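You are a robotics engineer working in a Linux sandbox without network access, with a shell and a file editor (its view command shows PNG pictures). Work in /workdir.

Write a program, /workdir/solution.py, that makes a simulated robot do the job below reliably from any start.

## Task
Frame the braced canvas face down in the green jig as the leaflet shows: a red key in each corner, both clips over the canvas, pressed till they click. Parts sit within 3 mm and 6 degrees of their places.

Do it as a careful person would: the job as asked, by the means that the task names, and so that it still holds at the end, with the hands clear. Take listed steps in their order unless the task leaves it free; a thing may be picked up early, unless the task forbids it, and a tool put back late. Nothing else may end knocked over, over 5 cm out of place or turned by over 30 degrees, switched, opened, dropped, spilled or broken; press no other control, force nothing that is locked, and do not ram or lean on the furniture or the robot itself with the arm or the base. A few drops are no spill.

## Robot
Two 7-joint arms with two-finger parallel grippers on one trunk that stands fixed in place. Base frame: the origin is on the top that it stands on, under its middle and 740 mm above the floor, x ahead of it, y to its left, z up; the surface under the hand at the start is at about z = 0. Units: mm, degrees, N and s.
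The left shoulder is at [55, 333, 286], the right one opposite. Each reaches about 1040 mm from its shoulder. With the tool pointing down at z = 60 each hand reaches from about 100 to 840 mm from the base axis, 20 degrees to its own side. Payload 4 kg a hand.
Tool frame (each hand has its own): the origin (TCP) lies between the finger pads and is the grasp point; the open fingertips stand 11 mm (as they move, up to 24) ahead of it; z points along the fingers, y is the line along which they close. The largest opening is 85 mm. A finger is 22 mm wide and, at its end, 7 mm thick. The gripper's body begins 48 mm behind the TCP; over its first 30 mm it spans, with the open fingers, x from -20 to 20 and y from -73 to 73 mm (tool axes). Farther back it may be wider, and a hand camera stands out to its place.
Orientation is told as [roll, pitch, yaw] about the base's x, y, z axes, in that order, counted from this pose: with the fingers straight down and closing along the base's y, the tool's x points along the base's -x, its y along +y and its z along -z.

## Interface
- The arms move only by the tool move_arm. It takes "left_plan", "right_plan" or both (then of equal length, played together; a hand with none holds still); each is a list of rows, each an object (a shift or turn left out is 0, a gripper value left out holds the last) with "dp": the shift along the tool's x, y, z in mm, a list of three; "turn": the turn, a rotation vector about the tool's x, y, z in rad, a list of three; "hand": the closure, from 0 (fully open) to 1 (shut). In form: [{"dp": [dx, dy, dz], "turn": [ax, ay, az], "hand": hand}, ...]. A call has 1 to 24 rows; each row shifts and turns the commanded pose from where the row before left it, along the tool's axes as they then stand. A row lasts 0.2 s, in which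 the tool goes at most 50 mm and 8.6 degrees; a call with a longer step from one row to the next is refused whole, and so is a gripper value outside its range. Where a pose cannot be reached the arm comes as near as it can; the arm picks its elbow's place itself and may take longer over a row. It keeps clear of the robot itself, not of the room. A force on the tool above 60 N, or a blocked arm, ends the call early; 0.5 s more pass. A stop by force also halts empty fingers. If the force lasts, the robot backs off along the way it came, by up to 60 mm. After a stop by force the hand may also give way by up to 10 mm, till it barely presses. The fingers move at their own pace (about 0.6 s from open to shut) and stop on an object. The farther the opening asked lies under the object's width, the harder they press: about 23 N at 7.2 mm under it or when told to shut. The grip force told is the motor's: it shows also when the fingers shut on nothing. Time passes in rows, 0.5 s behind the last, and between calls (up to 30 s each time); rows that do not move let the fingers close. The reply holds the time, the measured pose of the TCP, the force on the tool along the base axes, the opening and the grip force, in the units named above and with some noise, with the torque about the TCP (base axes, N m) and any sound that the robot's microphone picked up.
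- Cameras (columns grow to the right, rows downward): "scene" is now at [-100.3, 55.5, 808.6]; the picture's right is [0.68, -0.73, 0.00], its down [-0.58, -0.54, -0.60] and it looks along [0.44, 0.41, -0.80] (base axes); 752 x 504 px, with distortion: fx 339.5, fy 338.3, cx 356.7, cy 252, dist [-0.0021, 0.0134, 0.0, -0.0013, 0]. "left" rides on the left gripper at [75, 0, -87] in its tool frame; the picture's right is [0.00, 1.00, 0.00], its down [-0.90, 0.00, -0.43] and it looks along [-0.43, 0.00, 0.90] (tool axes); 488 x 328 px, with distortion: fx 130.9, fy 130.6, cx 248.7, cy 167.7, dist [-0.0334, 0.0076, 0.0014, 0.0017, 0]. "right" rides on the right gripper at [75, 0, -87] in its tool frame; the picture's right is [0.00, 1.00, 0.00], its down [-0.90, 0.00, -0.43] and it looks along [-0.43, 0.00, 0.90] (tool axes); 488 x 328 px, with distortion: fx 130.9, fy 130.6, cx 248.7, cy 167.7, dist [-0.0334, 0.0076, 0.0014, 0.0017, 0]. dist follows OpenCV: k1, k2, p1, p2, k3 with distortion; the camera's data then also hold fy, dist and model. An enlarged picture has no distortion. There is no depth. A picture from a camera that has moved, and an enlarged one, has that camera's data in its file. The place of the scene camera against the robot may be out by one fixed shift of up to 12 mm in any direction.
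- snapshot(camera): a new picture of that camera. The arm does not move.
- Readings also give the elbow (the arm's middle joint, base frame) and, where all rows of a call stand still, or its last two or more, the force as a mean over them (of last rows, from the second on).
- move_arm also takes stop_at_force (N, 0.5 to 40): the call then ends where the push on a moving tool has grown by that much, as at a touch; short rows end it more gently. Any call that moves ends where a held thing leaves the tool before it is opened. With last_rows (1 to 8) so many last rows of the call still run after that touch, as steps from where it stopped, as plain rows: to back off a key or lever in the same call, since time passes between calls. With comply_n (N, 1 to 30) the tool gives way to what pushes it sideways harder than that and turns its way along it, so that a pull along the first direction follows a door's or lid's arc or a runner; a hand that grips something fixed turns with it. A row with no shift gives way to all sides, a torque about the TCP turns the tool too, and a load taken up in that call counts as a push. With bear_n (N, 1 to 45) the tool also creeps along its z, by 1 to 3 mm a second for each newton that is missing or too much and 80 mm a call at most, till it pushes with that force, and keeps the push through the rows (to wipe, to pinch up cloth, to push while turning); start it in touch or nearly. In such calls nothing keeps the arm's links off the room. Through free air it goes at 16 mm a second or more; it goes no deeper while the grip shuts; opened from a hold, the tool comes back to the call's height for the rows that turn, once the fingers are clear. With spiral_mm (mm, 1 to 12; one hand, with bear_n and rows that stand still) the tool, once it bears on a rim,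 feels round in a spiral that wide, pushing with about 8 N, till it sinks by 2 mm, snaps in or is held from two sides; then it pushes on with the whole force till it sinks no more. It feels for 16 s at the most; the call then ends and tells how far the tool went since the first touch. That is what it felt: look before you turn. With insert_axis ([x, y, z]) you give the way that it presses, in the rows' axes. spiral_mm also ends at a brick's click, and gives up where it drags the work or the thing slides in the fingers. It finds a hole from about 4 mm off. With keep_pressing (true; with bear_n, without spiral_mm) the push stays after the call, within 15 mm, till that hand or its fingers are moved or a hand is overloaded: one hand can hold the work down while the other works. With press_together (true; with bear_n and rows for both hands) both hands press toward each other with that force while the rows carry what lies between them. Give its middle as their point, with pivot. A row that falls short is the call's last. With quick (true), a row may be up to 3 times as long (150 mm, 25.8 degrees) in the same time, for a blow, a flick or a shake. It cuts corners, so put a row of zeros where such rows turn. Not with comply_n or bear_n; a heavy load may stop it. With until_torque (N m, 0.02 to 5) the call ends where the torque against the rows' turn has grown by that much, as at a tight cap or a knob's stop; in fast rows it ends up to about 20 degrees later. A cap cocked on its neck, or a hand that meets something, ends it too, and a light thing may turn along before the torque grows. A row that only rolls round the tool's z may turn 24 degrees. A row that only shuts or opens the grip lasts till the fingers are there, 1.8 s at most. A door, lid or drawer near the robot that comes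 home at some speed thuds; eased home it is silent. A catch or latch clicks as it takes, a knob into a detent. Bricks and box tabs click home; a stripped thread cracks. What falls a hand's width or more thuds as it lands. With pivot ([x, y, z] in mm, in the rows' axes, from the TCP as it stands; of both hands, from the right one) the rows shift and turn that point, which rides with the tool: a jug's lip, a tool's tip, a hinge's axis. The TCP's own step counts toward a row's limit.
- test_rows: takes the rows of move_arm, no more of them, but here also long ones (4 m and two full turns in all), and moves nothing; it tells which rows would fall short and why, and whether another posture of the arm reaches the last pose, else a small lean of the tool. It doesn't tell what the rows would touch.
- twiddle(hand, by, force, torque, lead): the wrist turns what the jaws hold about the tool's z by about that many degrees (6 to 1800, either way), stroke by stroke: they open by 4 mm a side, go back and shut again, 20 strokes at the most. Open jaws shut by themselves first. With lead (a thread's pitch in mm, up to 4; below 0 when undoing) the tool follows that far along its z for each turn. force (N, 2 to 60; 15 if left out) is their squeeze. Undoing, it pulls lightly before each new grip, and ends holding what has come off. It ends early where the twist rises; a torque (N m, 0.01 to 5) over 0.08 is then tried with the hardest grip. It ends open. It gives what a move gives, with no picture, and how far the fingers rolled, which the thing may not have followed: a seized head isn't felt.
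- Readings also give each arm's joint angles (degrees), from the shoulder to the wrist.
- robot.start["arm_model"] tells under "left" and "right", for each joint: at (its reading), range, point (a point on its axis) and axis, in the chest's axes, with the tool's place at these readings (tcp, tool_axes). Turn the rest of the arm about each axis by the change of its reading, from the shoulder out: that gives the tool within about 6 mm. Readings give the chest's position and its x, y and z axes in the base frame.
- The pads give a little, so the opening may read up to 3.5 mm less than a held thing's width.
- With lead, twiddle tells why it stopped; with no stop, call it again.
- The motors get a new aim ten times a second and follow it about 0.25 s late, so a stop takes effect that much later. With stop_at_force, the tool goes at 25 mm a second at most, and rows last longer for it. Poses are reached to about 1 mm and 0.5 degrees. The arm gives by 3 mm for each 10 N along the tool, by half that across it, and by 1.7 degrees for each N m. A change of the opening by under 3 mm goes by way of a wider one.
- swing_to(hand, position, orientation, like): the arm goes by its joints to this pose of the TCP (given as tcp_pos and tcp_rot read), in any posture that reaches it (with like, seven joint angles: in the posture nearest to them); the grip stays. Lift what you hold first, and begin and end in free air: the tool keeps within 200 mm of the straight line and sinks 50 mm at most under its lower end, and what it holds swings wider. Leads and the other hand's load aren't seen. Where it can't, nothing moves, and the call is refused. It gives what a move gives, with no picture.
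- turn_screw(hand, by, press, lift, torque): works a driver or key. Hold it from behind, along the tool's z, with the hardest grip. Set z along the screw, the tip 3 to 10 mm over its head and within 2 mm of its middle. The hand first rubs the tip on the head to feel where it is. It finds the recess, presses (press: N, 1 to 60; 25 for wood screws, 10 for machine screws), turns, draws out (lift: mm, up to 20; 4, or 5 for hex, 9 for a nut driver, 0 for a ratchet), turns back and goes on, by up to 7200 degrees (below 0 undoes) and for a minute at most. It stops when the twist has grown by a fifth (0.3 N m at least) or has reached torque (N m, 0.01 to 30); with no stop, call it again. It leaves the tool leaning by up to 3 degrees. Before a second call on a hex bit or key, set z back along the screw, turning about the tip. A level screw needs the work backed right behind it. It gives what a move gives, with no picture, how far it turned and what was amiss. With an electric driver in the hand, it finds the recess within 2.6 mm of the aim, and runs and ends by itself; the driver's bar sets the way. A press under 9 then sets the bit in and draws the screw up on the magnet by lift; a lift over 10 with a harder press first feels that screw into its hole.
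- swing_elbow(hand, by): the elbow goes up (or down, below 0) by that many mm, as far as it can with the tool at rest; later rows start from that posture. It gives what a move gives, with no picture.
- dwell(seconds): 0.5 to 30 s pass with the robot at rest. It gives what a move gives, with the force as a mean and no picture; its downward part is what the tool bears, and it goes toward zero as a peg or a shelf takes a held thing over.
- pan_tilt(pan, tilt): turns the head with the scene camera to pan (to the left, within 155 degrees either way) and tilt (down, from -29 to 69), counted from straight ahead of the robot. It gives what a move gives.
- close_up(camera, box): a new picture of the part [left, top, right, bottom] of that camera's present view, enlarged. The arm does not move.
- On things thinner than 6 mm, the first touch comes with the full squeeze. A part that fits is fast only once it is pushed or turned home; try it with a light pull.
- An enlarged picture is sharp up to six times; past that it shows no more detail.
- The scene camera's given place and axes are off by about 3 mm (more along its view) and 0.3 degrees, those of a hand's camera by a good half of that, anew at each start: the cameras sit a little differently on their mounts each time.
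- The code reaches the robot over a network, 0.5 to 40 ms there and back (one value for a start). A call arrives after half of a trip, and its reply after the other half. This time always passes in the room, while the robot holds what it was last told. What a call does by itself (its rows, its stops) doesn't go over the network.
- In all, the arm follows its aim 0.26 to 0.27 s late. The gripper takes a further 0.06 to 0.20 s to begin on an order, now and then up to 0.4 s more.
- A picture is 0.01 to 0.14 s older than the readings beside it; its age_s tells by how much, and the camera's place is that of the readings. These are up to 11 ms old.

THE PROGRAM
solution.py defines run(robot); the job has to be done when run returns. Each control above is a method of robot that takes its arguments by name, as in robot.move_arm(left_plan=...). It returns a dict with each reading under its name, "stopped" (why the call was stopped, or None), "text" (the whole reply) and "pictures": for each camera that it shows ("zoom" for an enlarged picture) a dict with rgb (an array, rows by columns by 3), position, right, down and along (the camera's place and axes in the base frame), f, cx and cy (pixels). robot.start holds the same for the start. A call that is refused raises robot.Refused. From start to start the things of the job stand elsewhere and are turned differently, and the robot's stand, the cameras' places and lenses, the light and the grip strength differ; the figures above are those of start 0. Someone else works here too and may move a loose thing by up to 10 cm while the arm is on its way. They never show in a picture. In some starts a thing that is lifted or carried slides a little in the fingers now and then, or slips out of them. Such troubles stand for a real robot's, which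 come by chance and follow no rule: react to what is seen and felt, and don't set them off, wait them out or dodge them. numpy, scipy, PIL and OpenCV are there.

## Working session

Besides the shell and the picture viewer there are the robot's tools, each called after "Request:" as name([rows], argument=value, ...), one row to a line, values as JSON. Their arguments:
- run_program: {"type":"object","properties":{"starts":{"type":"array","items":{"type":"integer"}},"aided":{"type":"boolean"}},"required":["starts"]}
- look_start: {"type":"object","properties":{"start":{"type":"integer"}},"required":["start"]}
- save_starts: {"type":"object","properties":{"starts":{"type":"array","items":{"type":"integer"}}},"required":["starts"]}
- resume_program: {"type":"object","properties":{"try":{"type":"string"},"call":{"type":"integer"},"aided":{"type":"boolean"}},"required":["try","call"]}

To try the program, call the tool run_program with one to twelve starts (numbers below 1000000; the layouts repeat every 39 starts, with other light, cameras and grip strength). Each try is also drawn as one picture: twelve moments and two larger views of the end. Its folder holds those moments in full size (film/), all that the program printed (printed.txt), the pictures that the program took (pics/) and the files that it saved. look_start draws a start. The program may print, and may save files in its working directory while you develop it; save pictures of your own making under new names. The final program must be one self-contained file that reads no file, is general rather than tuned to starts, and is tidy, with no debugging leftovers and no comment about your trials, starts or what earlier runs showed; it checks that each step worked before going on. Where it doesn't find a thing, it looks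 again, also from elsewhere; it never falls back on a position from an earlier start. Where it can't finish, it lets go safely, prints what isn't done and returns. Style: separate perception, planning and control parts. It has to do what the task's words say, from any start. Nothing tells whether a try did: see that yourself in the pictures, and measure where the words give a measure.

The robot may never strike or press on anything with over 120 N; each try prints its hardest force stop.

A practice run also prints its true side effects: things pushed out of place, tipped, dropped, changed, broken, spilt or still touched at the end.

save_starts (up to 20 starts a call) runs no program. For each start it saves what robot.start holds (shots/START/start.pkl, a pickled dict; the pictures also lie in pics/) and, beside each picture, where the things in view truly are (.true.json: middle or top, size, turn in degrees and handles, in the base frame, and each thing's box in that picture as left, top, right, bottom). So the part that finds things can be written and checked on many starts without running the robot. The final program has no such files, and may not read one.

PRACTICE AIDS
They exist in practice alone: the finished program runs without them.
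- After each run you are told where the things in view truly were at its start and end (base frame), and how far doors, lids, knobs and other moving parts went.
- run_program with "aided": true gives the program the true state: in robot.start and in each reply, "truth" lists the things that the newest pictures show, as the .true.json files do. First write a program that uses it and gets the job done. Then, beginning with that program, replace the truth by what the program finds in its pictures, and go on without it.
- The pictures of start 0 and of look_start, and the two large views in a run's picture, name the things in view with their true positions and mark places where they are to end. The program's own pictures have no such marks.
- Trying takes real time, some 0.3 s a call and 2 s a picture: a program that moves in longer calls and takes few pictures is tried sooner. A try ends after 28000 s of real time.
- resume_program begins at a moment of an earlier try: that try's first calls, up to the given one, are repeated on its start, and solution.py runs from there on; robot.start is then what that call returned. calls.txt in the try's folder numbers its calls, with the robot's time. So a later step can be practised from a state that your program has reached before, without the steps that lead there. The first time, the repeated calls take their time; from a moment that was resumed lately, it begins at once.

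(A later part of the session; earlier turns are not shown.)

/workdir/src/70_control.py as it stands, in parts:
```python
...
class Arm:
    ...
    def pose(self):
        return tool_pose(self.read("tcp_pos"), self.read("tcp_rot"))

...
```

Request:
run_program(starts=[80,84,85,86,89,93,95,97])

```text
start 80: the program ran to its end; ended at 322 s after 188 calls; force stops 0; side effects: none; picture: runs/024_start80/film.png
truly, at the start (base frame, mm): long frame moulding middle [311.0, 500.0, 15.0], turned 2.0 degrees; butterfly key middle [511.0, 729.0, 8.0], turned -85.0 degrees; short frame moulding middle [154.0, 140.0, 11.0], turned 143.0 degrees; butterfly key middle [379.0, 606.0, 8.0], turned 24.0 degrees; long frame moulding middle [106.0, 612.0, 15.0], turned 166.0 degrees; butterfly key middle [132.0, 517.0, 8.0], turned -126.0 degrees; short frame moulding middle [275.0, 16.0, 11.0], turned 180.0 degrees; butterfly key middle [320.0, 793.0, 8.0], turned 57.0 degrees; braced canvas middle [259.0, -100.0, 8.0], turned -9.0 degrees; canvas clip middle [482.0, 575.0, 8.0], turned -170.0 degrees; canvas clip middle [277.0, 654.0, 8.0], turned 62.0 degrees; picture frame leaflet middle [563.0, 298.0, 133.0], turned -93.0 degrees; square pot rim middle [230.0, -263.0, 9.0], turned -90.0 degrees
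truly, at the end (base frame, mm): long frame moulding middle [216.0, 300.0, 27.0], turned -90.0 degrees; butterfly key middle [511.0, 729.0, 8.0], turned -85.0 degrees; short frame moulding middle [296.0, 404.0, 23.0], turned -180.0 degrees; long frame moulding middle [374.0, 299.0, 27.0], turned 90.0 degrees; butterfly key middle [132.0, 517.0, 8.0], turned -126.0 degrees; short frame moulding middle [295.0, 197.0, 23.0], turned 0.0 degrees; butterfly key middle [320.0, 793.0, 8.0], turned 57.0 degrees; braced canvas middle [259.0, -100.0, 8.0], turned -9.0 degrees; canvas clip middle [482.0, 575.0, 8.0], turned -170.0 degrees; picture frame leaflet middle [563.0, 298.0, 133.0], turned -93.0 degrees
[ 322|188] END real 504 cpu 83 pics 92 fitted 4

start 84: the program ran to its end; ended at 253 s after 172 calls; force stops 0; side effects: none; picture: runs/024_start84/film.png
truly, at the start (base frame, mm): long frame moulding middle [198.0, 559.0, 15.0], turned 176.0 degrees; butterfly key middle [295.0, 760.0, 8.0], turned -10.0 degrees; short frame moulding middle [177.0, 162.0, 11.0], turned 180.0 degrees; butterfly key middle [62.0, 703.0, 8.0], turned 158.0 degrees; long frame moulding middle [276.0, 677.0, 15.0], turned -16.0 degrees; butterfly key middle [48.0, 792.0, 8.0], turned -62.0 degrees; short frame moulding middle [275.0, 77.0, 11.0], turned 170.0 degrees; butterfly key middle [345.0, 795.0, 8.0], turned -134.0 degrees; braced canvas middle [265.0, -63.0, 8.0], turned -12.0 degrees; canvas clip middle [291.0, 829.0, 8.0], turned 26.0 degrees; canvas clip middle [10.0, 630.0, 8.0], turned -141.0 degrees; picture frame leaflet middle [542.0, 344.0, 133.0], turned -99.0 degrees
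truly, at the end (base frame, mm): long frame moulding middle [324.0, 350.0, 27.0], turned 90.0 degrees; butterfly key middle [295.0, 760.0, 8.0], turned -10.0 degrees; short frame moulding middle [245.0, 247.0, 23.0], turned 0.0 degrees; butterfly key middle [62.0, 703.0, 8.0], turned 158.0 degrees; long frame moulding middle [167.0, 350.0, 27.0], turned -90.0 degrees; butterfly key middle [48.0, 792.0, 8.0], turned -62.0 degrees; short frame moulding middle [246.0, 454.0, 23.0], turned 180.0 degrees; butterfly key middle [345.0, 795.0, 8.0], turned -134.0 degrees; braced canvas middle [265.0, -63.0, 8.0], turned -12.0 degrees; canvas clip middle [291.0, 829.0, 8.0], turned 26.0 degrees; canvas clip middle [10.0, 630.0, 8.0], turned -141.0 degrees; picture frame leaflet middle [542.0, 344.0, 133.0], turned -99.0 degrees
[  30| 21] REFUSED swing_to was refused: it found no way there; nothing moved
[ 253|171] END real 405 cpu 58 pics 94 fitted 4

start 85: the program ran to its end; ended at 353 s after 216 calls; force stops 0; side effects: none; picture: runs/024_start85/film.png
truly, at the start (base frame, mm): long frame moulding middle [266.0, 95.0, 15.0], turned 1.0 degrees; butterfly key middle [275.0, 329.0, 8.0], turned 109.0 degrees; short frame moulding middle [235.0, -294.0, 11.0], turned -177.0 degrees; butterfly key middle [89.0, 167.0, 8.0], turned -104.0 degrees; long frame moulding middle [308.0, 192.0, 15.0], turned -2.0 degrees; butterfly key middle [195.0, 268.0, 8.0], turned 89.0 degrees; short frame moulding middle [362.0, -390.0, 11.0], turned -7.0 degrees; butterfly key middle [353.0, 280.0, 8.0], turned -146.0 degrees; braced canvas middle [238.0, -517.0, 8.0], turned 4.0 degrees; canvas clip middle [12.0, 179.0, 8.0], turned -30.0 degrees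; canvas clip middle [438.0, 269.0, 8.0], turned 27.0 degrees; picture frame leaflet middle [587.0, -25.0, 133.0], turned -86.0 degrees
truly, at the end (base frame, mm): long frame moulding middle [216.0, -100.0, 27.0], turned -90.0 degrees; butterfly key middle [275.0, 329.0, 8.0], turned 109.0 degrees; short frame moulding middle [294.0, 3.0, 23.0], turned 180.0 degrees; butterfly key middle [89.0, 167.0, 8.0], turned -104.0 degrees; long frame moulding middle [374.0, -100.0, 27.0], turned 90.0 degrees; butterfly key middle [195.0, 268.0, 8.0], turned 89.0 degrees; short frame moulding middle [295.0, -204.0, 23.0], turned 0.0 degrees; butterfly key middle [353.0, 280.0, 8.0], turned -146.0 degrees; braced canvas middle [238.0, -517.0, 8.0], turned 4.0 degrees; canvas clip middle [12.0, 179.0, 8.0], turned -30.0 degrees; canvas clip middle [438.0, 269.0, 8.0], turned 27.0 degrees; picture frame leaflet middle [587.0, -25.0, 133.0], turned -86.0 degrees
[ 145| 86] REFUSED swing_to was refused: it found no way there; nothing moved
[ 353|215] END real 544 cpu 90 pics 111 fitted 4

start 86: the program ran to its end; ended at 349 s after 209 calls; force stops 1, the hardest at 60 N; side effects: none; picture: runs/024_start86/film.png
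truly, at the start (base frame, mm): long frame moulding middle [300.0, 105.0, 15.0], turned 0.0 degrees; butterfly key middle [433.0, 236.0, 8.0], turned 127.0 degrees; short frame moulding middle [277.0, -293.0, 11.0], turned -173.0 degrees; butterfly key middle [442.0, 339.0, 8.0], turned 159.0 degrees; long frame moulding middle [240.0, 209.0, 15.0], turned 0.0 degrees; butterfly key middle [129.0, 281.0, 8.0], turned 30.0 degrees; short frame moulding middle [372.0, -386.0, 11.0], turned 180.0 degrees; butterfly key middle [319.0, 55.0, 8.0], turned 176.0 degrees; braced canvas middle [218.0, -523.0, 8.0], turned -1.0 degrees; canvas clip middle [224.0, 352.0, 8.0], turned 0.0 degrees; canvas clip middle [286.0, 361.0, 8.0], turned 6.0 degrees; picture frame leaflet middle [572.0, -49.0, 133.0], turned -94.0 degrees
truly, at the end (base frame, mm): long frame moulding middle [374.0, -100.0, 27.0], turned 90.0 degrees; butterfly key middle [433.0, 236.0, 8.0], turned 127.0 degrees; short frame moulding middle [295.0, -204.0, 23.0], turned 0.0 degrees; butterfly key middle [442.0, 339.0, 8.0], turned 159.0 degrees; long frame moulding middle [216.0, -100.0, 27.0], turned -90.0 degrees; butterfly key middle [129.0, 281.0, 8.0], turned 30.0 degrees; short frame moulding middle [296.0, 4.0, 23.0], turned 180.0 degrees; butterfly key middle [322.0, 60.0, 8.0], turned -166.0 degrees; braced canvas middle [218.0, -523.0, 8.0], turned -1.0 degrees; canvas clip middle [224.0, 352.0, 8.0], turned 0.0 degrees; canvas clip middle [286.0, 361.0, 8.0], turned 6.0 degrees; picture frame leaflet middle [572.0, -49.0, 133.0], turned -94.0 degrees
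[ 349|209] END real 550 cpu 106 pics 106 fitted 4

start 89: the program ran to its end; ended at 217 s after 144 calls; force stops 0; side effects: none; picture: runs/024_start89/film.png
truly, at the start (base frame, mm): long frame moulding middle [301.0, 105.0, 15.0], turned 173.0 degrees; butterfly key middle [214.0, 377.0, 8.0], turned -57.0 degrees; short frame moulding middle [267.0, -277.0, 11.0], turned 179.0 degrees; butterfly key middle [96.0, 128.0, 8.0], turned 114.0 degrees; long frame moulding middle [324.0, 231.0, 15.0], turned -12.0 degrees; butterfly key middle [440.0, -10.0, 8.0], turned -115.0 degrees; short frame moulding middle [265.0, -345.0, 11.0], turned -180.0 degrees; butterfly key middle [352.0, 330.0, 8.0], turned 131.0 degrees; braced canvas middle [325.0, -510.0, 8.0], turned 173.0 degrees; canvas clip middle [259.0, 434.0, 8.0], turned -72.0 degrees; canvas clip middle [161.0, 343.0, 8.0], turned 135.0 degrees; picture frame leaflet middle [579.0, 5.0, 133.0], turned -95.0 degrees
truly, at the end (base frame, mm): long frame moulding middle [374.0, -100.0, 27.0], turned 90.0 degrees; butterfly key middle [214.0, 377.0, 8.0], turned -57.0 degrees; short frame moulding middle [296.0, -204.0, 23.0], turned 0.0 degrees; butterfly key middle [96.0, 128.0, 8.0], turned 114.0 degrees; long frame moulding middle [217.0, -100.0, 27.0], turned -90.0 degrees; butterfly key middle [440.0, -10.0, 8.0], turned -115.0 degrees; short frame moulding middle [296.0, 3.0, 23.0], turned 180.0 degrees; butterfly key middle [352.0, 330.0, 8.0], turned 131.0 degrees; braced canvas middle [325.0, -510.0, 8.0], turned 173.0 degrees; canvas clip middle [259.0, 434.0, 8.0], turned -72.0 degrees; canvas clip middle [161.0, 343.0, 8.0], turned 135.0 degrees; picture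 frame leaflet middle [579.0, 5.0, 133.0], turned -95.0 degrees
[ 217|144] END real 392 cpu 73 pics 79 fitted 4

start 93: the program ran to its end; ended at 300 s after 185 calls; force stops 0; side effects: none; picture: runs/024_start93/film.png
truly, at the start (base frame, mm): long frame moulding middle [195.0, 518.0, 15.0], turned -4.0 degrees; butterfly key middle [147.0, 613.0, 8.0], turned 49.0 degrees; short frame moulding middle [100.0, 110.0, 11.0], turned -9.0 degrees; butterfly key middle [307.0, 818.0, 8.0], turned 61.0 degrees; long frame moulding middle [300.0, 583.0, 15.0], turned 0.0 degrees; butterfly key middle [67.0, 700.0, 8.0], turned 87.0 degrees; short frame moulding middle [177.0, 20.0, 11.0], turned 3.0 degrees; butterfly key middle [466.0, 681.0, 8.0], turned 39.0 degrees; braced canvas middle [203.0, -98.0, 8.0], turned 10.0 degrees; canvas clip middle [66.0, 627.0, 8.0], turned 130.0 degrees; canvas clip middle [289.0, 734.0, 8.0], turned -12.0 degrees; picture frame leaflet middle [536.0, 219.0, 133.0], turned -97.0 degrees; square pot rim middle [230.0, -263.0, 9.0], turned -90.0 degrees
truly, at the end (base frame, mm): long frame moulding middle [217.0, 299.0, 27.0], turned -90.0 degrees; butterfly key middle [147.0, 613.0, 8.0], turned 49.0 degrees; short frame moulding middle [295.0, 403.0, 23.0], turned -180.0 degrees; butterfly key middle [307.0, 818.0, 8.0], turned 61.0 degrees; long frame moulding middle [374.0, 299.0, 27.0], turned 90.0 degrees; butterfly key middle [67.0, 700.0, 8.0], turned 87.0 degrees; short frame moulding middle [295.0, 195.0, 23.0], turned 0.0 degrees; butterfly key middle [466.0, 681.0, 8.0], turned 39.0 degrees; braced canvas middle [203.0, -98.0, 8.0], turned 10.0 degrees; canvas clip middle [66.0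, 627.0, 8.0], turned 130.0 degrees; canvas clip middle [289.0, 734.0, 8.0], turned -12.0 degrees; picture frame leaflet middle [536.0, 219.0, 133.0], turned -97.0 degrees
[ 300|185] END real 497 cpu 100 pics 102 fitted 4

start 95: the program ran to its end; ended at 207 s after 148 calls; force stops 0; side effects: none; picture: runs/024_start95/film.png
truly, at the start (base frame, mm): long frame moulding middle [262.0, 155.0, 15.0], turned -8.0 degrees; butterfly key middle [574.0, 194.0, 8.0], turned -20.0 degrees; short frame moulding middle [115.0, -182.0, 11.0], turned -42.0 degrees; butterfly key middle [34.0, 136.0, 8.0], turned 81.0 degrees; long frame moulding middle [274.0, 230.0, 15.0], turned 0.0 degrees; butterfly key middle [79.0, 35.0, 8.0], turned 13.0 degrees; short frame moulding middle [291.0, -328.0, 11.0], turned -175.0 degrees; butterfly key middle [406.0, 419.0, 8.0], turned 4.0 degrees; braced canvas middle [321.0, -453.0, 8.0], turned 6.0 degrees; canvas clip middle [184.0, 437.0, 8.0], turned -112.0 degrees; canvas clip middle [253.0, 378.0, 8.0], turned 68.0 degrees; picture frame leaflet middle [576.0, -111.0, 133.0], turned -97.0 degrees
truly, at the end (base frame, mm): long frame moulding middle [216.0, -50.0, 27.0], turned -90.0 degrees; butterfly key middle [574.0, 194.0, 8.0], turned -20.0 degrees; short frame moulding middle [295.0, -153.0, 23.0], turned 0.0 degrees; butterfly key middle [34.0, 136.0, 8.0], turned 81.0 degrees; long frame moulding middle [374.0, -50.0, 27.0], turned 90.0 degrees; butterfly key middle [79.0, 35.0, 8.0], turned 13.0 degrees; short frame moulding middle [295.0, 53.0, 23.0], turned 180.0 degrees; butterfly key middle [406.0, 419.0, 8.0], turned 4.0 degrees; braced canvas middle [321.0, -453.0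, 8.0], turned 6.0 degrees; canvas clip middle [184.0, 437.0, 8.0], turned -112.0 degrees; canvas clip middle [253.0, 378.0, 8.0], turned 68.0 degrees; picture frame leaflet middle [576.0, -111.0, 133.0], turned -97.0 degrees
[ 207|148] END real 353 cpu 46 pics 76 fitted 4

start 97: the program ran to its end; ended at 236 s after 153 calls; force stops 0; side effects: none; picture: runs/024_start97/film.png
truly, at the start (base frame, mm): long frame moulding middle [295.0, 111.0, 15.0], turned 1.0 degrees; butterfly key middle [280.0, 60.0, 8.0], turned -148.0 degrees; short frame moulding middle [385.0, -312.0, 11.0], turned 179.0 degrees; butterfly key middle [68.0, 179.0, 8.0], turned -111.0 degrees; long frame moulding middle [244.0, 186.0, 15.0], turned -3.0 degrees; butterfly key middle [193.0, 400.0, 8.0], turned 157.0 degrees; short frame moulding middle [326.0, -381.0, 11.0], turned 180.0 degrees; butterfly key middle [176.0, 267.0, 8.0], turned -178.0 degrees; braced canvas middle [307.0, -507.0, 8.0], turned 170.0 degrees; canvas clip middle [117.0, -14.0, 8.0], turned 62.0 degrees; canvas clip middle [461.0, 306.0, 8.0], turned -33.0 degrees; picture frame leaflet middle [609.0, -30.0, 133.0], turned -88.0 degrees
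truly, at the end (base frame, mm): long frame moulding middle [216.0, -100.0, 27.0], turned -90.0 degrees; butterfly key middle [280.0, 60.0, 8.0], turned -148.0 degrees; short frame moulding middle [294.0, 4.0, 23.0], turned 180.0 degrees; butterfly key middle [68.0, 179.0, 8.0], turned -111.0 degrees; long frame moulding middle [374.0, -100.0, 27.0], turned 90.0 degrees; butterfly key middle [193.0, 400.0, 8.0], turned 157.0 degrees; short frame moulding middle [296.0, -204.0, 23.0], turned 0.0 degrees; butterfly key middle [176.0, 267.0, 8.0], turned -178.0 degrees; braced canvas middle [307.0, -507.0, 8.0], turned 170.0 degrees; canvas clip middle [117.0, -14.0, 8.0], turned 62.0 degrees; canvas clip middle [461.0, 306.0, 8.0], turned -33.0 degrees; picture frame leaflet middle [609.0, -30.0, 133.0], turned -88.0 degrees
[ 236|153] END real 379 cpu 51 pics 75 fitted 4
```

```bash
cd /workdir; cat > tools/brief.sh <<'E'
#!/bin/bash
# brief.sh run-prefix : the unusual events of each try
for d in /workdir/runs/$1*; do echo "== ${d##*/}"; grep "Setback\|STOPPED\|NOW\|hook\|other lie\|heard: th\|-> None\|Giving\|Not fit\|Trace\|FOUND False\|REFUSED\|spiral\|None [0-9.]*s" $d/trace.txt | grep -v "Setback: stopped" | sed 's/moulding/m/g; s/ open .*//; s/; the commanded.*one//; s/; the commanded pose[^[]*//; s/\.[0-9] / /g; s/\.[0-9]|/|/g' | cut -c1-150; done
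E
chmod +x tools/brief.sh; tools/brief.sh 024; grep -B12 -A6 "STOPPED" runs/024_start86/trace.txt | cut -c1-220
```

```text
== 024_start80
[ 112| 70] NOW long m (133 789 0|44.8)
[ 145| 91] PLAN long m left (133 789 0|44.8) -> None (478 -0 0|-45.2) lean 0 gc 0.0
== 024_start84
[  30| 21] REFUSED swing_to was refused: it found no way there; nothing moved
[  92| 58] STOPPED move_arm stopped in row 6 (left hand): the held thing left the tool [array([275.9,  80.8, 112.4])]
== 024_start85
[  85| 49]   route None 3.1s
[  85| 49] Setback: the left arm finds no free way
[ 135| 83] FOUND False 10 cpu 14
[ 145| 86] REFUSED swing_to was refused: it found no way there; nothing moved
[ 179|105] Setback: the fingers came down on something at a long m
[ 183|110] Setback: a long m is not where it was seen
== 024_start86
[ 104| 67]     heard: thud
[ 108| 68] STOPPED swing_to stopped (right hand): the held thing left the tool [array([298.8, 102.4, 112.9])]
[ 223|155] STOPPED swing_to stopped (left hand): the held thing left the tool [array([ 278.5, -284.6,  106.3])]
[ 223|158] PLAN short m2 right (278 -293 0|-177.7) -> None (162 -351 31|90 t61) lean -12 gc 0.7
[ 266|169] Setback: the fingers closed to 36 mm at a short m
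[ 268|170] PLAN short m2 right (277 -293 0|-177.3) -> None (162 -351 31|90 t61) lean -12 gc 0.7
[ 287|177] STOPPED move_arm stopped in row 1 (right hand): the force on the tool passed its limit at 60 N (the readings are from after the [array([ 28
[ 288|178] Setback: the fingers closed to 36 mm at a short m
[ 290|179] PLAN short m2 right (278 -296 0|-175.9) -> None (162 -351 31|90 t61) lean -12 gc 0.7
== 024_start89
[  58| 42] Setback: the fingers closed to 0 mm at a long m
[  62| 50] Setback: a long m is not where it was seen
== 024_start93
[  84| 54] Setback: the fingers came down on something at a short m
[ 176|125] PLAN short m right (99 106 0|-8.5) -> None (359 35 0|-45.0) lean 0 gc 0.0
[ 207|138] PLAN short m right (99 106 0|-8.5) -> None (359 35 0|-45.0) lean 0 gc 0.0
[ 223|143] Setback: a short m is not where it was seen
[ 261|159] STOPPED swing_to stopped (left hand): the held thing left the tool [array([259.8, 185. , 102.1])]
== 024_start95
[  85| 51] STOPPED swing_to stopped (left hand): the held thing left the tool [array([ 111.6, -185. ,  111.7])]
== 024_start97
[  78| 51] NOW long m (331 362 0|45.8)
[   2| 18]   rec key OK (433.3 231.6 0.0|-52.8) d (-1.0 -0.3 0.0|1.0) 0.79:0.79  [16]
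[   2| 19]   rec clip OK (287.3 344.3 0.0|5.5) d (0.1 -0.1 0.0|-0.2) 0.74:0.74  [17]
[   2| 20]   rec clip OK (224.4 334.5 0.0|0.4) d (-0.1 0.0 0.0|-1.1) 0.73:0.73  [18]
[  51| 38] mount (-1.2 -0.6 -1.8|-0.1 0.1 0.1) score 0.89 jig (294.8 -100.0 0.0|-90.0) 23..31
[  61| 41] see [ 140.2 -516.1    0. ] 166 right 32
[  61| 44]   rec canvas OK (219.2 -521.2 0.1|-0.7) d (-0.0 -0.0 0.1|-0.0) 0.92:0.87 0.89 0.89 0.87  [32, 33, 34]
[  61| 44] FOUND True 11 cpu 17
[  90| 58] mount (1.7 0.7 1.3|-0.1 -0.0 -0.1) score 0.89 jig (294.8 -99.8 0.0|-90.0) 36..45
[  96| 63]   rec long moulding OK (299.5 101.8 -0.4|-0.0) d (-1.3 -0.3 -0.4|0.0) 0.94:0.82 0.72  [46, 47, 48]
[ 102| 66]   grip 33.9 F 35 err [-0.5  0.2  0. ]
[ 104| 67]     heard: thud
[ 104| 67]   route 2 3.4s
[ 108| 68] STOPPED swing_to stopped (right hand): the held thing left the tool; the commanded pose is now the measured one [array([298.8, 102.4, 112.9])]
[ 108| 68] Setback: stopped (right hand): the held thing left the tool; the commanded pose is now the measured one
[ 108| 73]   rec long moulding OK (298.0 89.5 -0.4|4.8) d (0.0 0.0 -0.4|-0.0) 0.90:0.62  49..53
[ 108| 74]   rec long moulding OK (297.9 89.6 -1.2|4.8) d (-0.1 0.1 -1.2|0.0) 0.86:0.71  [54]
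[ 108| 74] FOUND True 11 cpu 2
[ 108| 79] FOUND True 11 cpu 0
[ 108| 79] PLAN long moulding right (240.5 205.6 0.0|-0.4) -> 0 (213.3 -99.9 12.0|-90.0) lean 0 gc 0.0 open 52 cost 0.9 1.6s
--
[ 168|119] FITTED long moulding 1 (0.5 -0.3 0.0|-0.1) 74
[ 168|119] PLAN short moulding right (372.6 -382.3 0.0|179.9) -> 0 (294.9 6.9 12.0|180.0) lean 0 gc 0.0 open 52 cost 0.8 1.2s
[ 174|124]   rec short moulding OK (371.7 -382.4 -0.8|179.9) d (0.9 0.2 -0.8|-0.0) 0.90:0.77 0.80  [75, 76, 77]
[ 180|127]   grip 33.7 F 34 err [-0.3  0.2 -0.4]
[ 186|131]   inhand short moulding 0.80:0.62 (0.4 0.0 0.9|0.0 -0.2 -0.1) [78, 79]
[ 192|135]   lower left -0.2 part-seat (-0.5 0.0 -0.2|-0.0 -0.2 -0.1) F [-0.4 -0.2 -0.9]
[ 197|138]   lower left -0.9 part-seat (-0.5 -0.3 -0.9|-0.0 -0.2 -0.1) F [-0.6 -0.4  0.6]
[ 200|143]   rec short moulding OK (295.3 7.7 11.6|179.9) d (-0.4 -0.8 -0.4|-0.1) 0.88:0.80 0.75  [80, 81, 82]
[ 200|143] FITTED short moulding 0 (-0.4 -0.8 0.0|-0.1) 82
[ 200|143] PLAN short moulding left (276.8 -289.2 0.0|-173.6) -> 1 (294.8 -206.9 12.0|-0.0) lean 0 gc 0.0 open 52 cost 2.9 0.6s
[ 213|150]   rec short moulding OK (276.6 -290.0 -0.5|-173.5) d (0.3 0.7 -0.5|0.0) 0.89:0.77 0.79  [83, 84, 85]
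[ 218|153]   grip 34.0 F 35 err [-0.4  0.2  0.8]
[ 223|155] STOPPED swing_to stopped (left hand): the held thing left the tool; the commanded pose is now the measured one [array([ 278.5, -284.6,  106.3])]
[ 223|155] Setback: stopped (left hand): the held thing left the tool; the commanded pose is now the measured one
[ 223|158]   rec short moulding2 OK (278.4 -293.0 -2.1|-177.7) d (0.0 0.0 -2.1|-0.0) 0.88:0.81 alt 0.73 0.19 0.40 0.66 [86, 87, 88]
[ 223|158] FOUND True 11 cpu 9
[ 223|158] PLAN short moulding2 right (278.4 -293.0 0.0|-177.7) -> None (162.7 -351.9 31.9|90.0 t61) lean -12 gc 0.7 open 59 cost 3.0 12.9s
[ 255|165]   rec short moulding2 OK (277.5 -293.6 -0.1|-177.3) d (0.9 0.5 -0.1|0.4) 0.85:0.60 0.74 alt 0.61 0.87 0.24 0.39 [89, 90, 91]
[ 265|168]   grip 36.0 F 34 err [1.6 0.  1.8]
[ 266|169] Setback: the fingers closed to 36 mm at a short moulding
[ 268|170] PLAN short moulding2 right (277.5 -293.6 0.0|-177.3) -> None (162.7 -351.9 31.9|90.0 t61) lean -12 gc 0.7 open 59 cost 1.9 9.7s
[ 279|174]   rec short moulding2 OK (278.3 -296.5 -0.2|-175.9) d (-0.7 3.0 -0.2|1.4) 0.85:0.61 0.75 alt 0.61 0.88 0.23 0.41 [92, 93, 94]
[ 287|177] STOPPED move_arm stopped in row 1 (right hand): the force on the tool passed its limit at 60 N (the readings are from after the [array([ 281.8, -299.7,   37.6])]
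[ 287|177]   grip 35.8 F 33 err [0.7 0.8 3.2]
[ 288|178] Setback: the fingers closed to 36 mm at a short moulding
[ 290|179] PLAN short moulding2 right (278.3 -296.5 0.0|-175.9) -> None (162.7 -351.9 31.9|90.0 t61) lean -12 gc 0.7 open 59 cost 2.1 11.5s
[ 302|183]   rec short moulding OK (277.8 -294.1 -0.8|-174.7) d (0.4 -2.4 -0.8|1.3) 0.86:0.76 0.79 alt 0.82 0.57 0.22 0.35 [95, 96, 97]
[ 302|183] PLAN short moulding left (277.8 -294.1 0.0|-174.7) -> 1 (294.8 -206.9 12.0|-0.0) lean 0 gc 0.0 open 52 cost 3.8 0.4s
[ 317|190]   rec short moulding OK (277.8 -294.4 -0.6|-174.7) d (-0.0 0.2 -0.6|-0.0) 0.90:0.80 0.79  [98, 99, 100]
```

```bash
cd /workdir && ls && wc -l src/*.py && cat tools/build.sh
```

```text
pics
runs
shots
solution.py
src
start0
tools
view
   280 src/00_head.py
   217 src/10_models.py
   297 src/20_fit.py
    89 src/30_search.py
   154 src/35_world.py
   179 src/40_recognition.py
   138 src/50_kinematics.py
   500 src/60_planning.py
   149 src/70_control.py
   120 src/75_eyes.py
   325 src/77_mover.py
   352 src/80_job.py
  2800 total
#!/bin/bash
# usage: build.sh [final | "python prelude" [hookfile]]
cd /workdir
if [ "$1" = final ]; then cat src/*.py > solution.py; else (cat src/*.py; echo "$1"; cat tools/debug.py; [ -n "$2" ] && cat "$2") > solution.py; fi
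python3 -c "import ast;ast.parse(open('solution.py').read())" && python3 -m pyflakes solution.py 2>/dev/null | head
```

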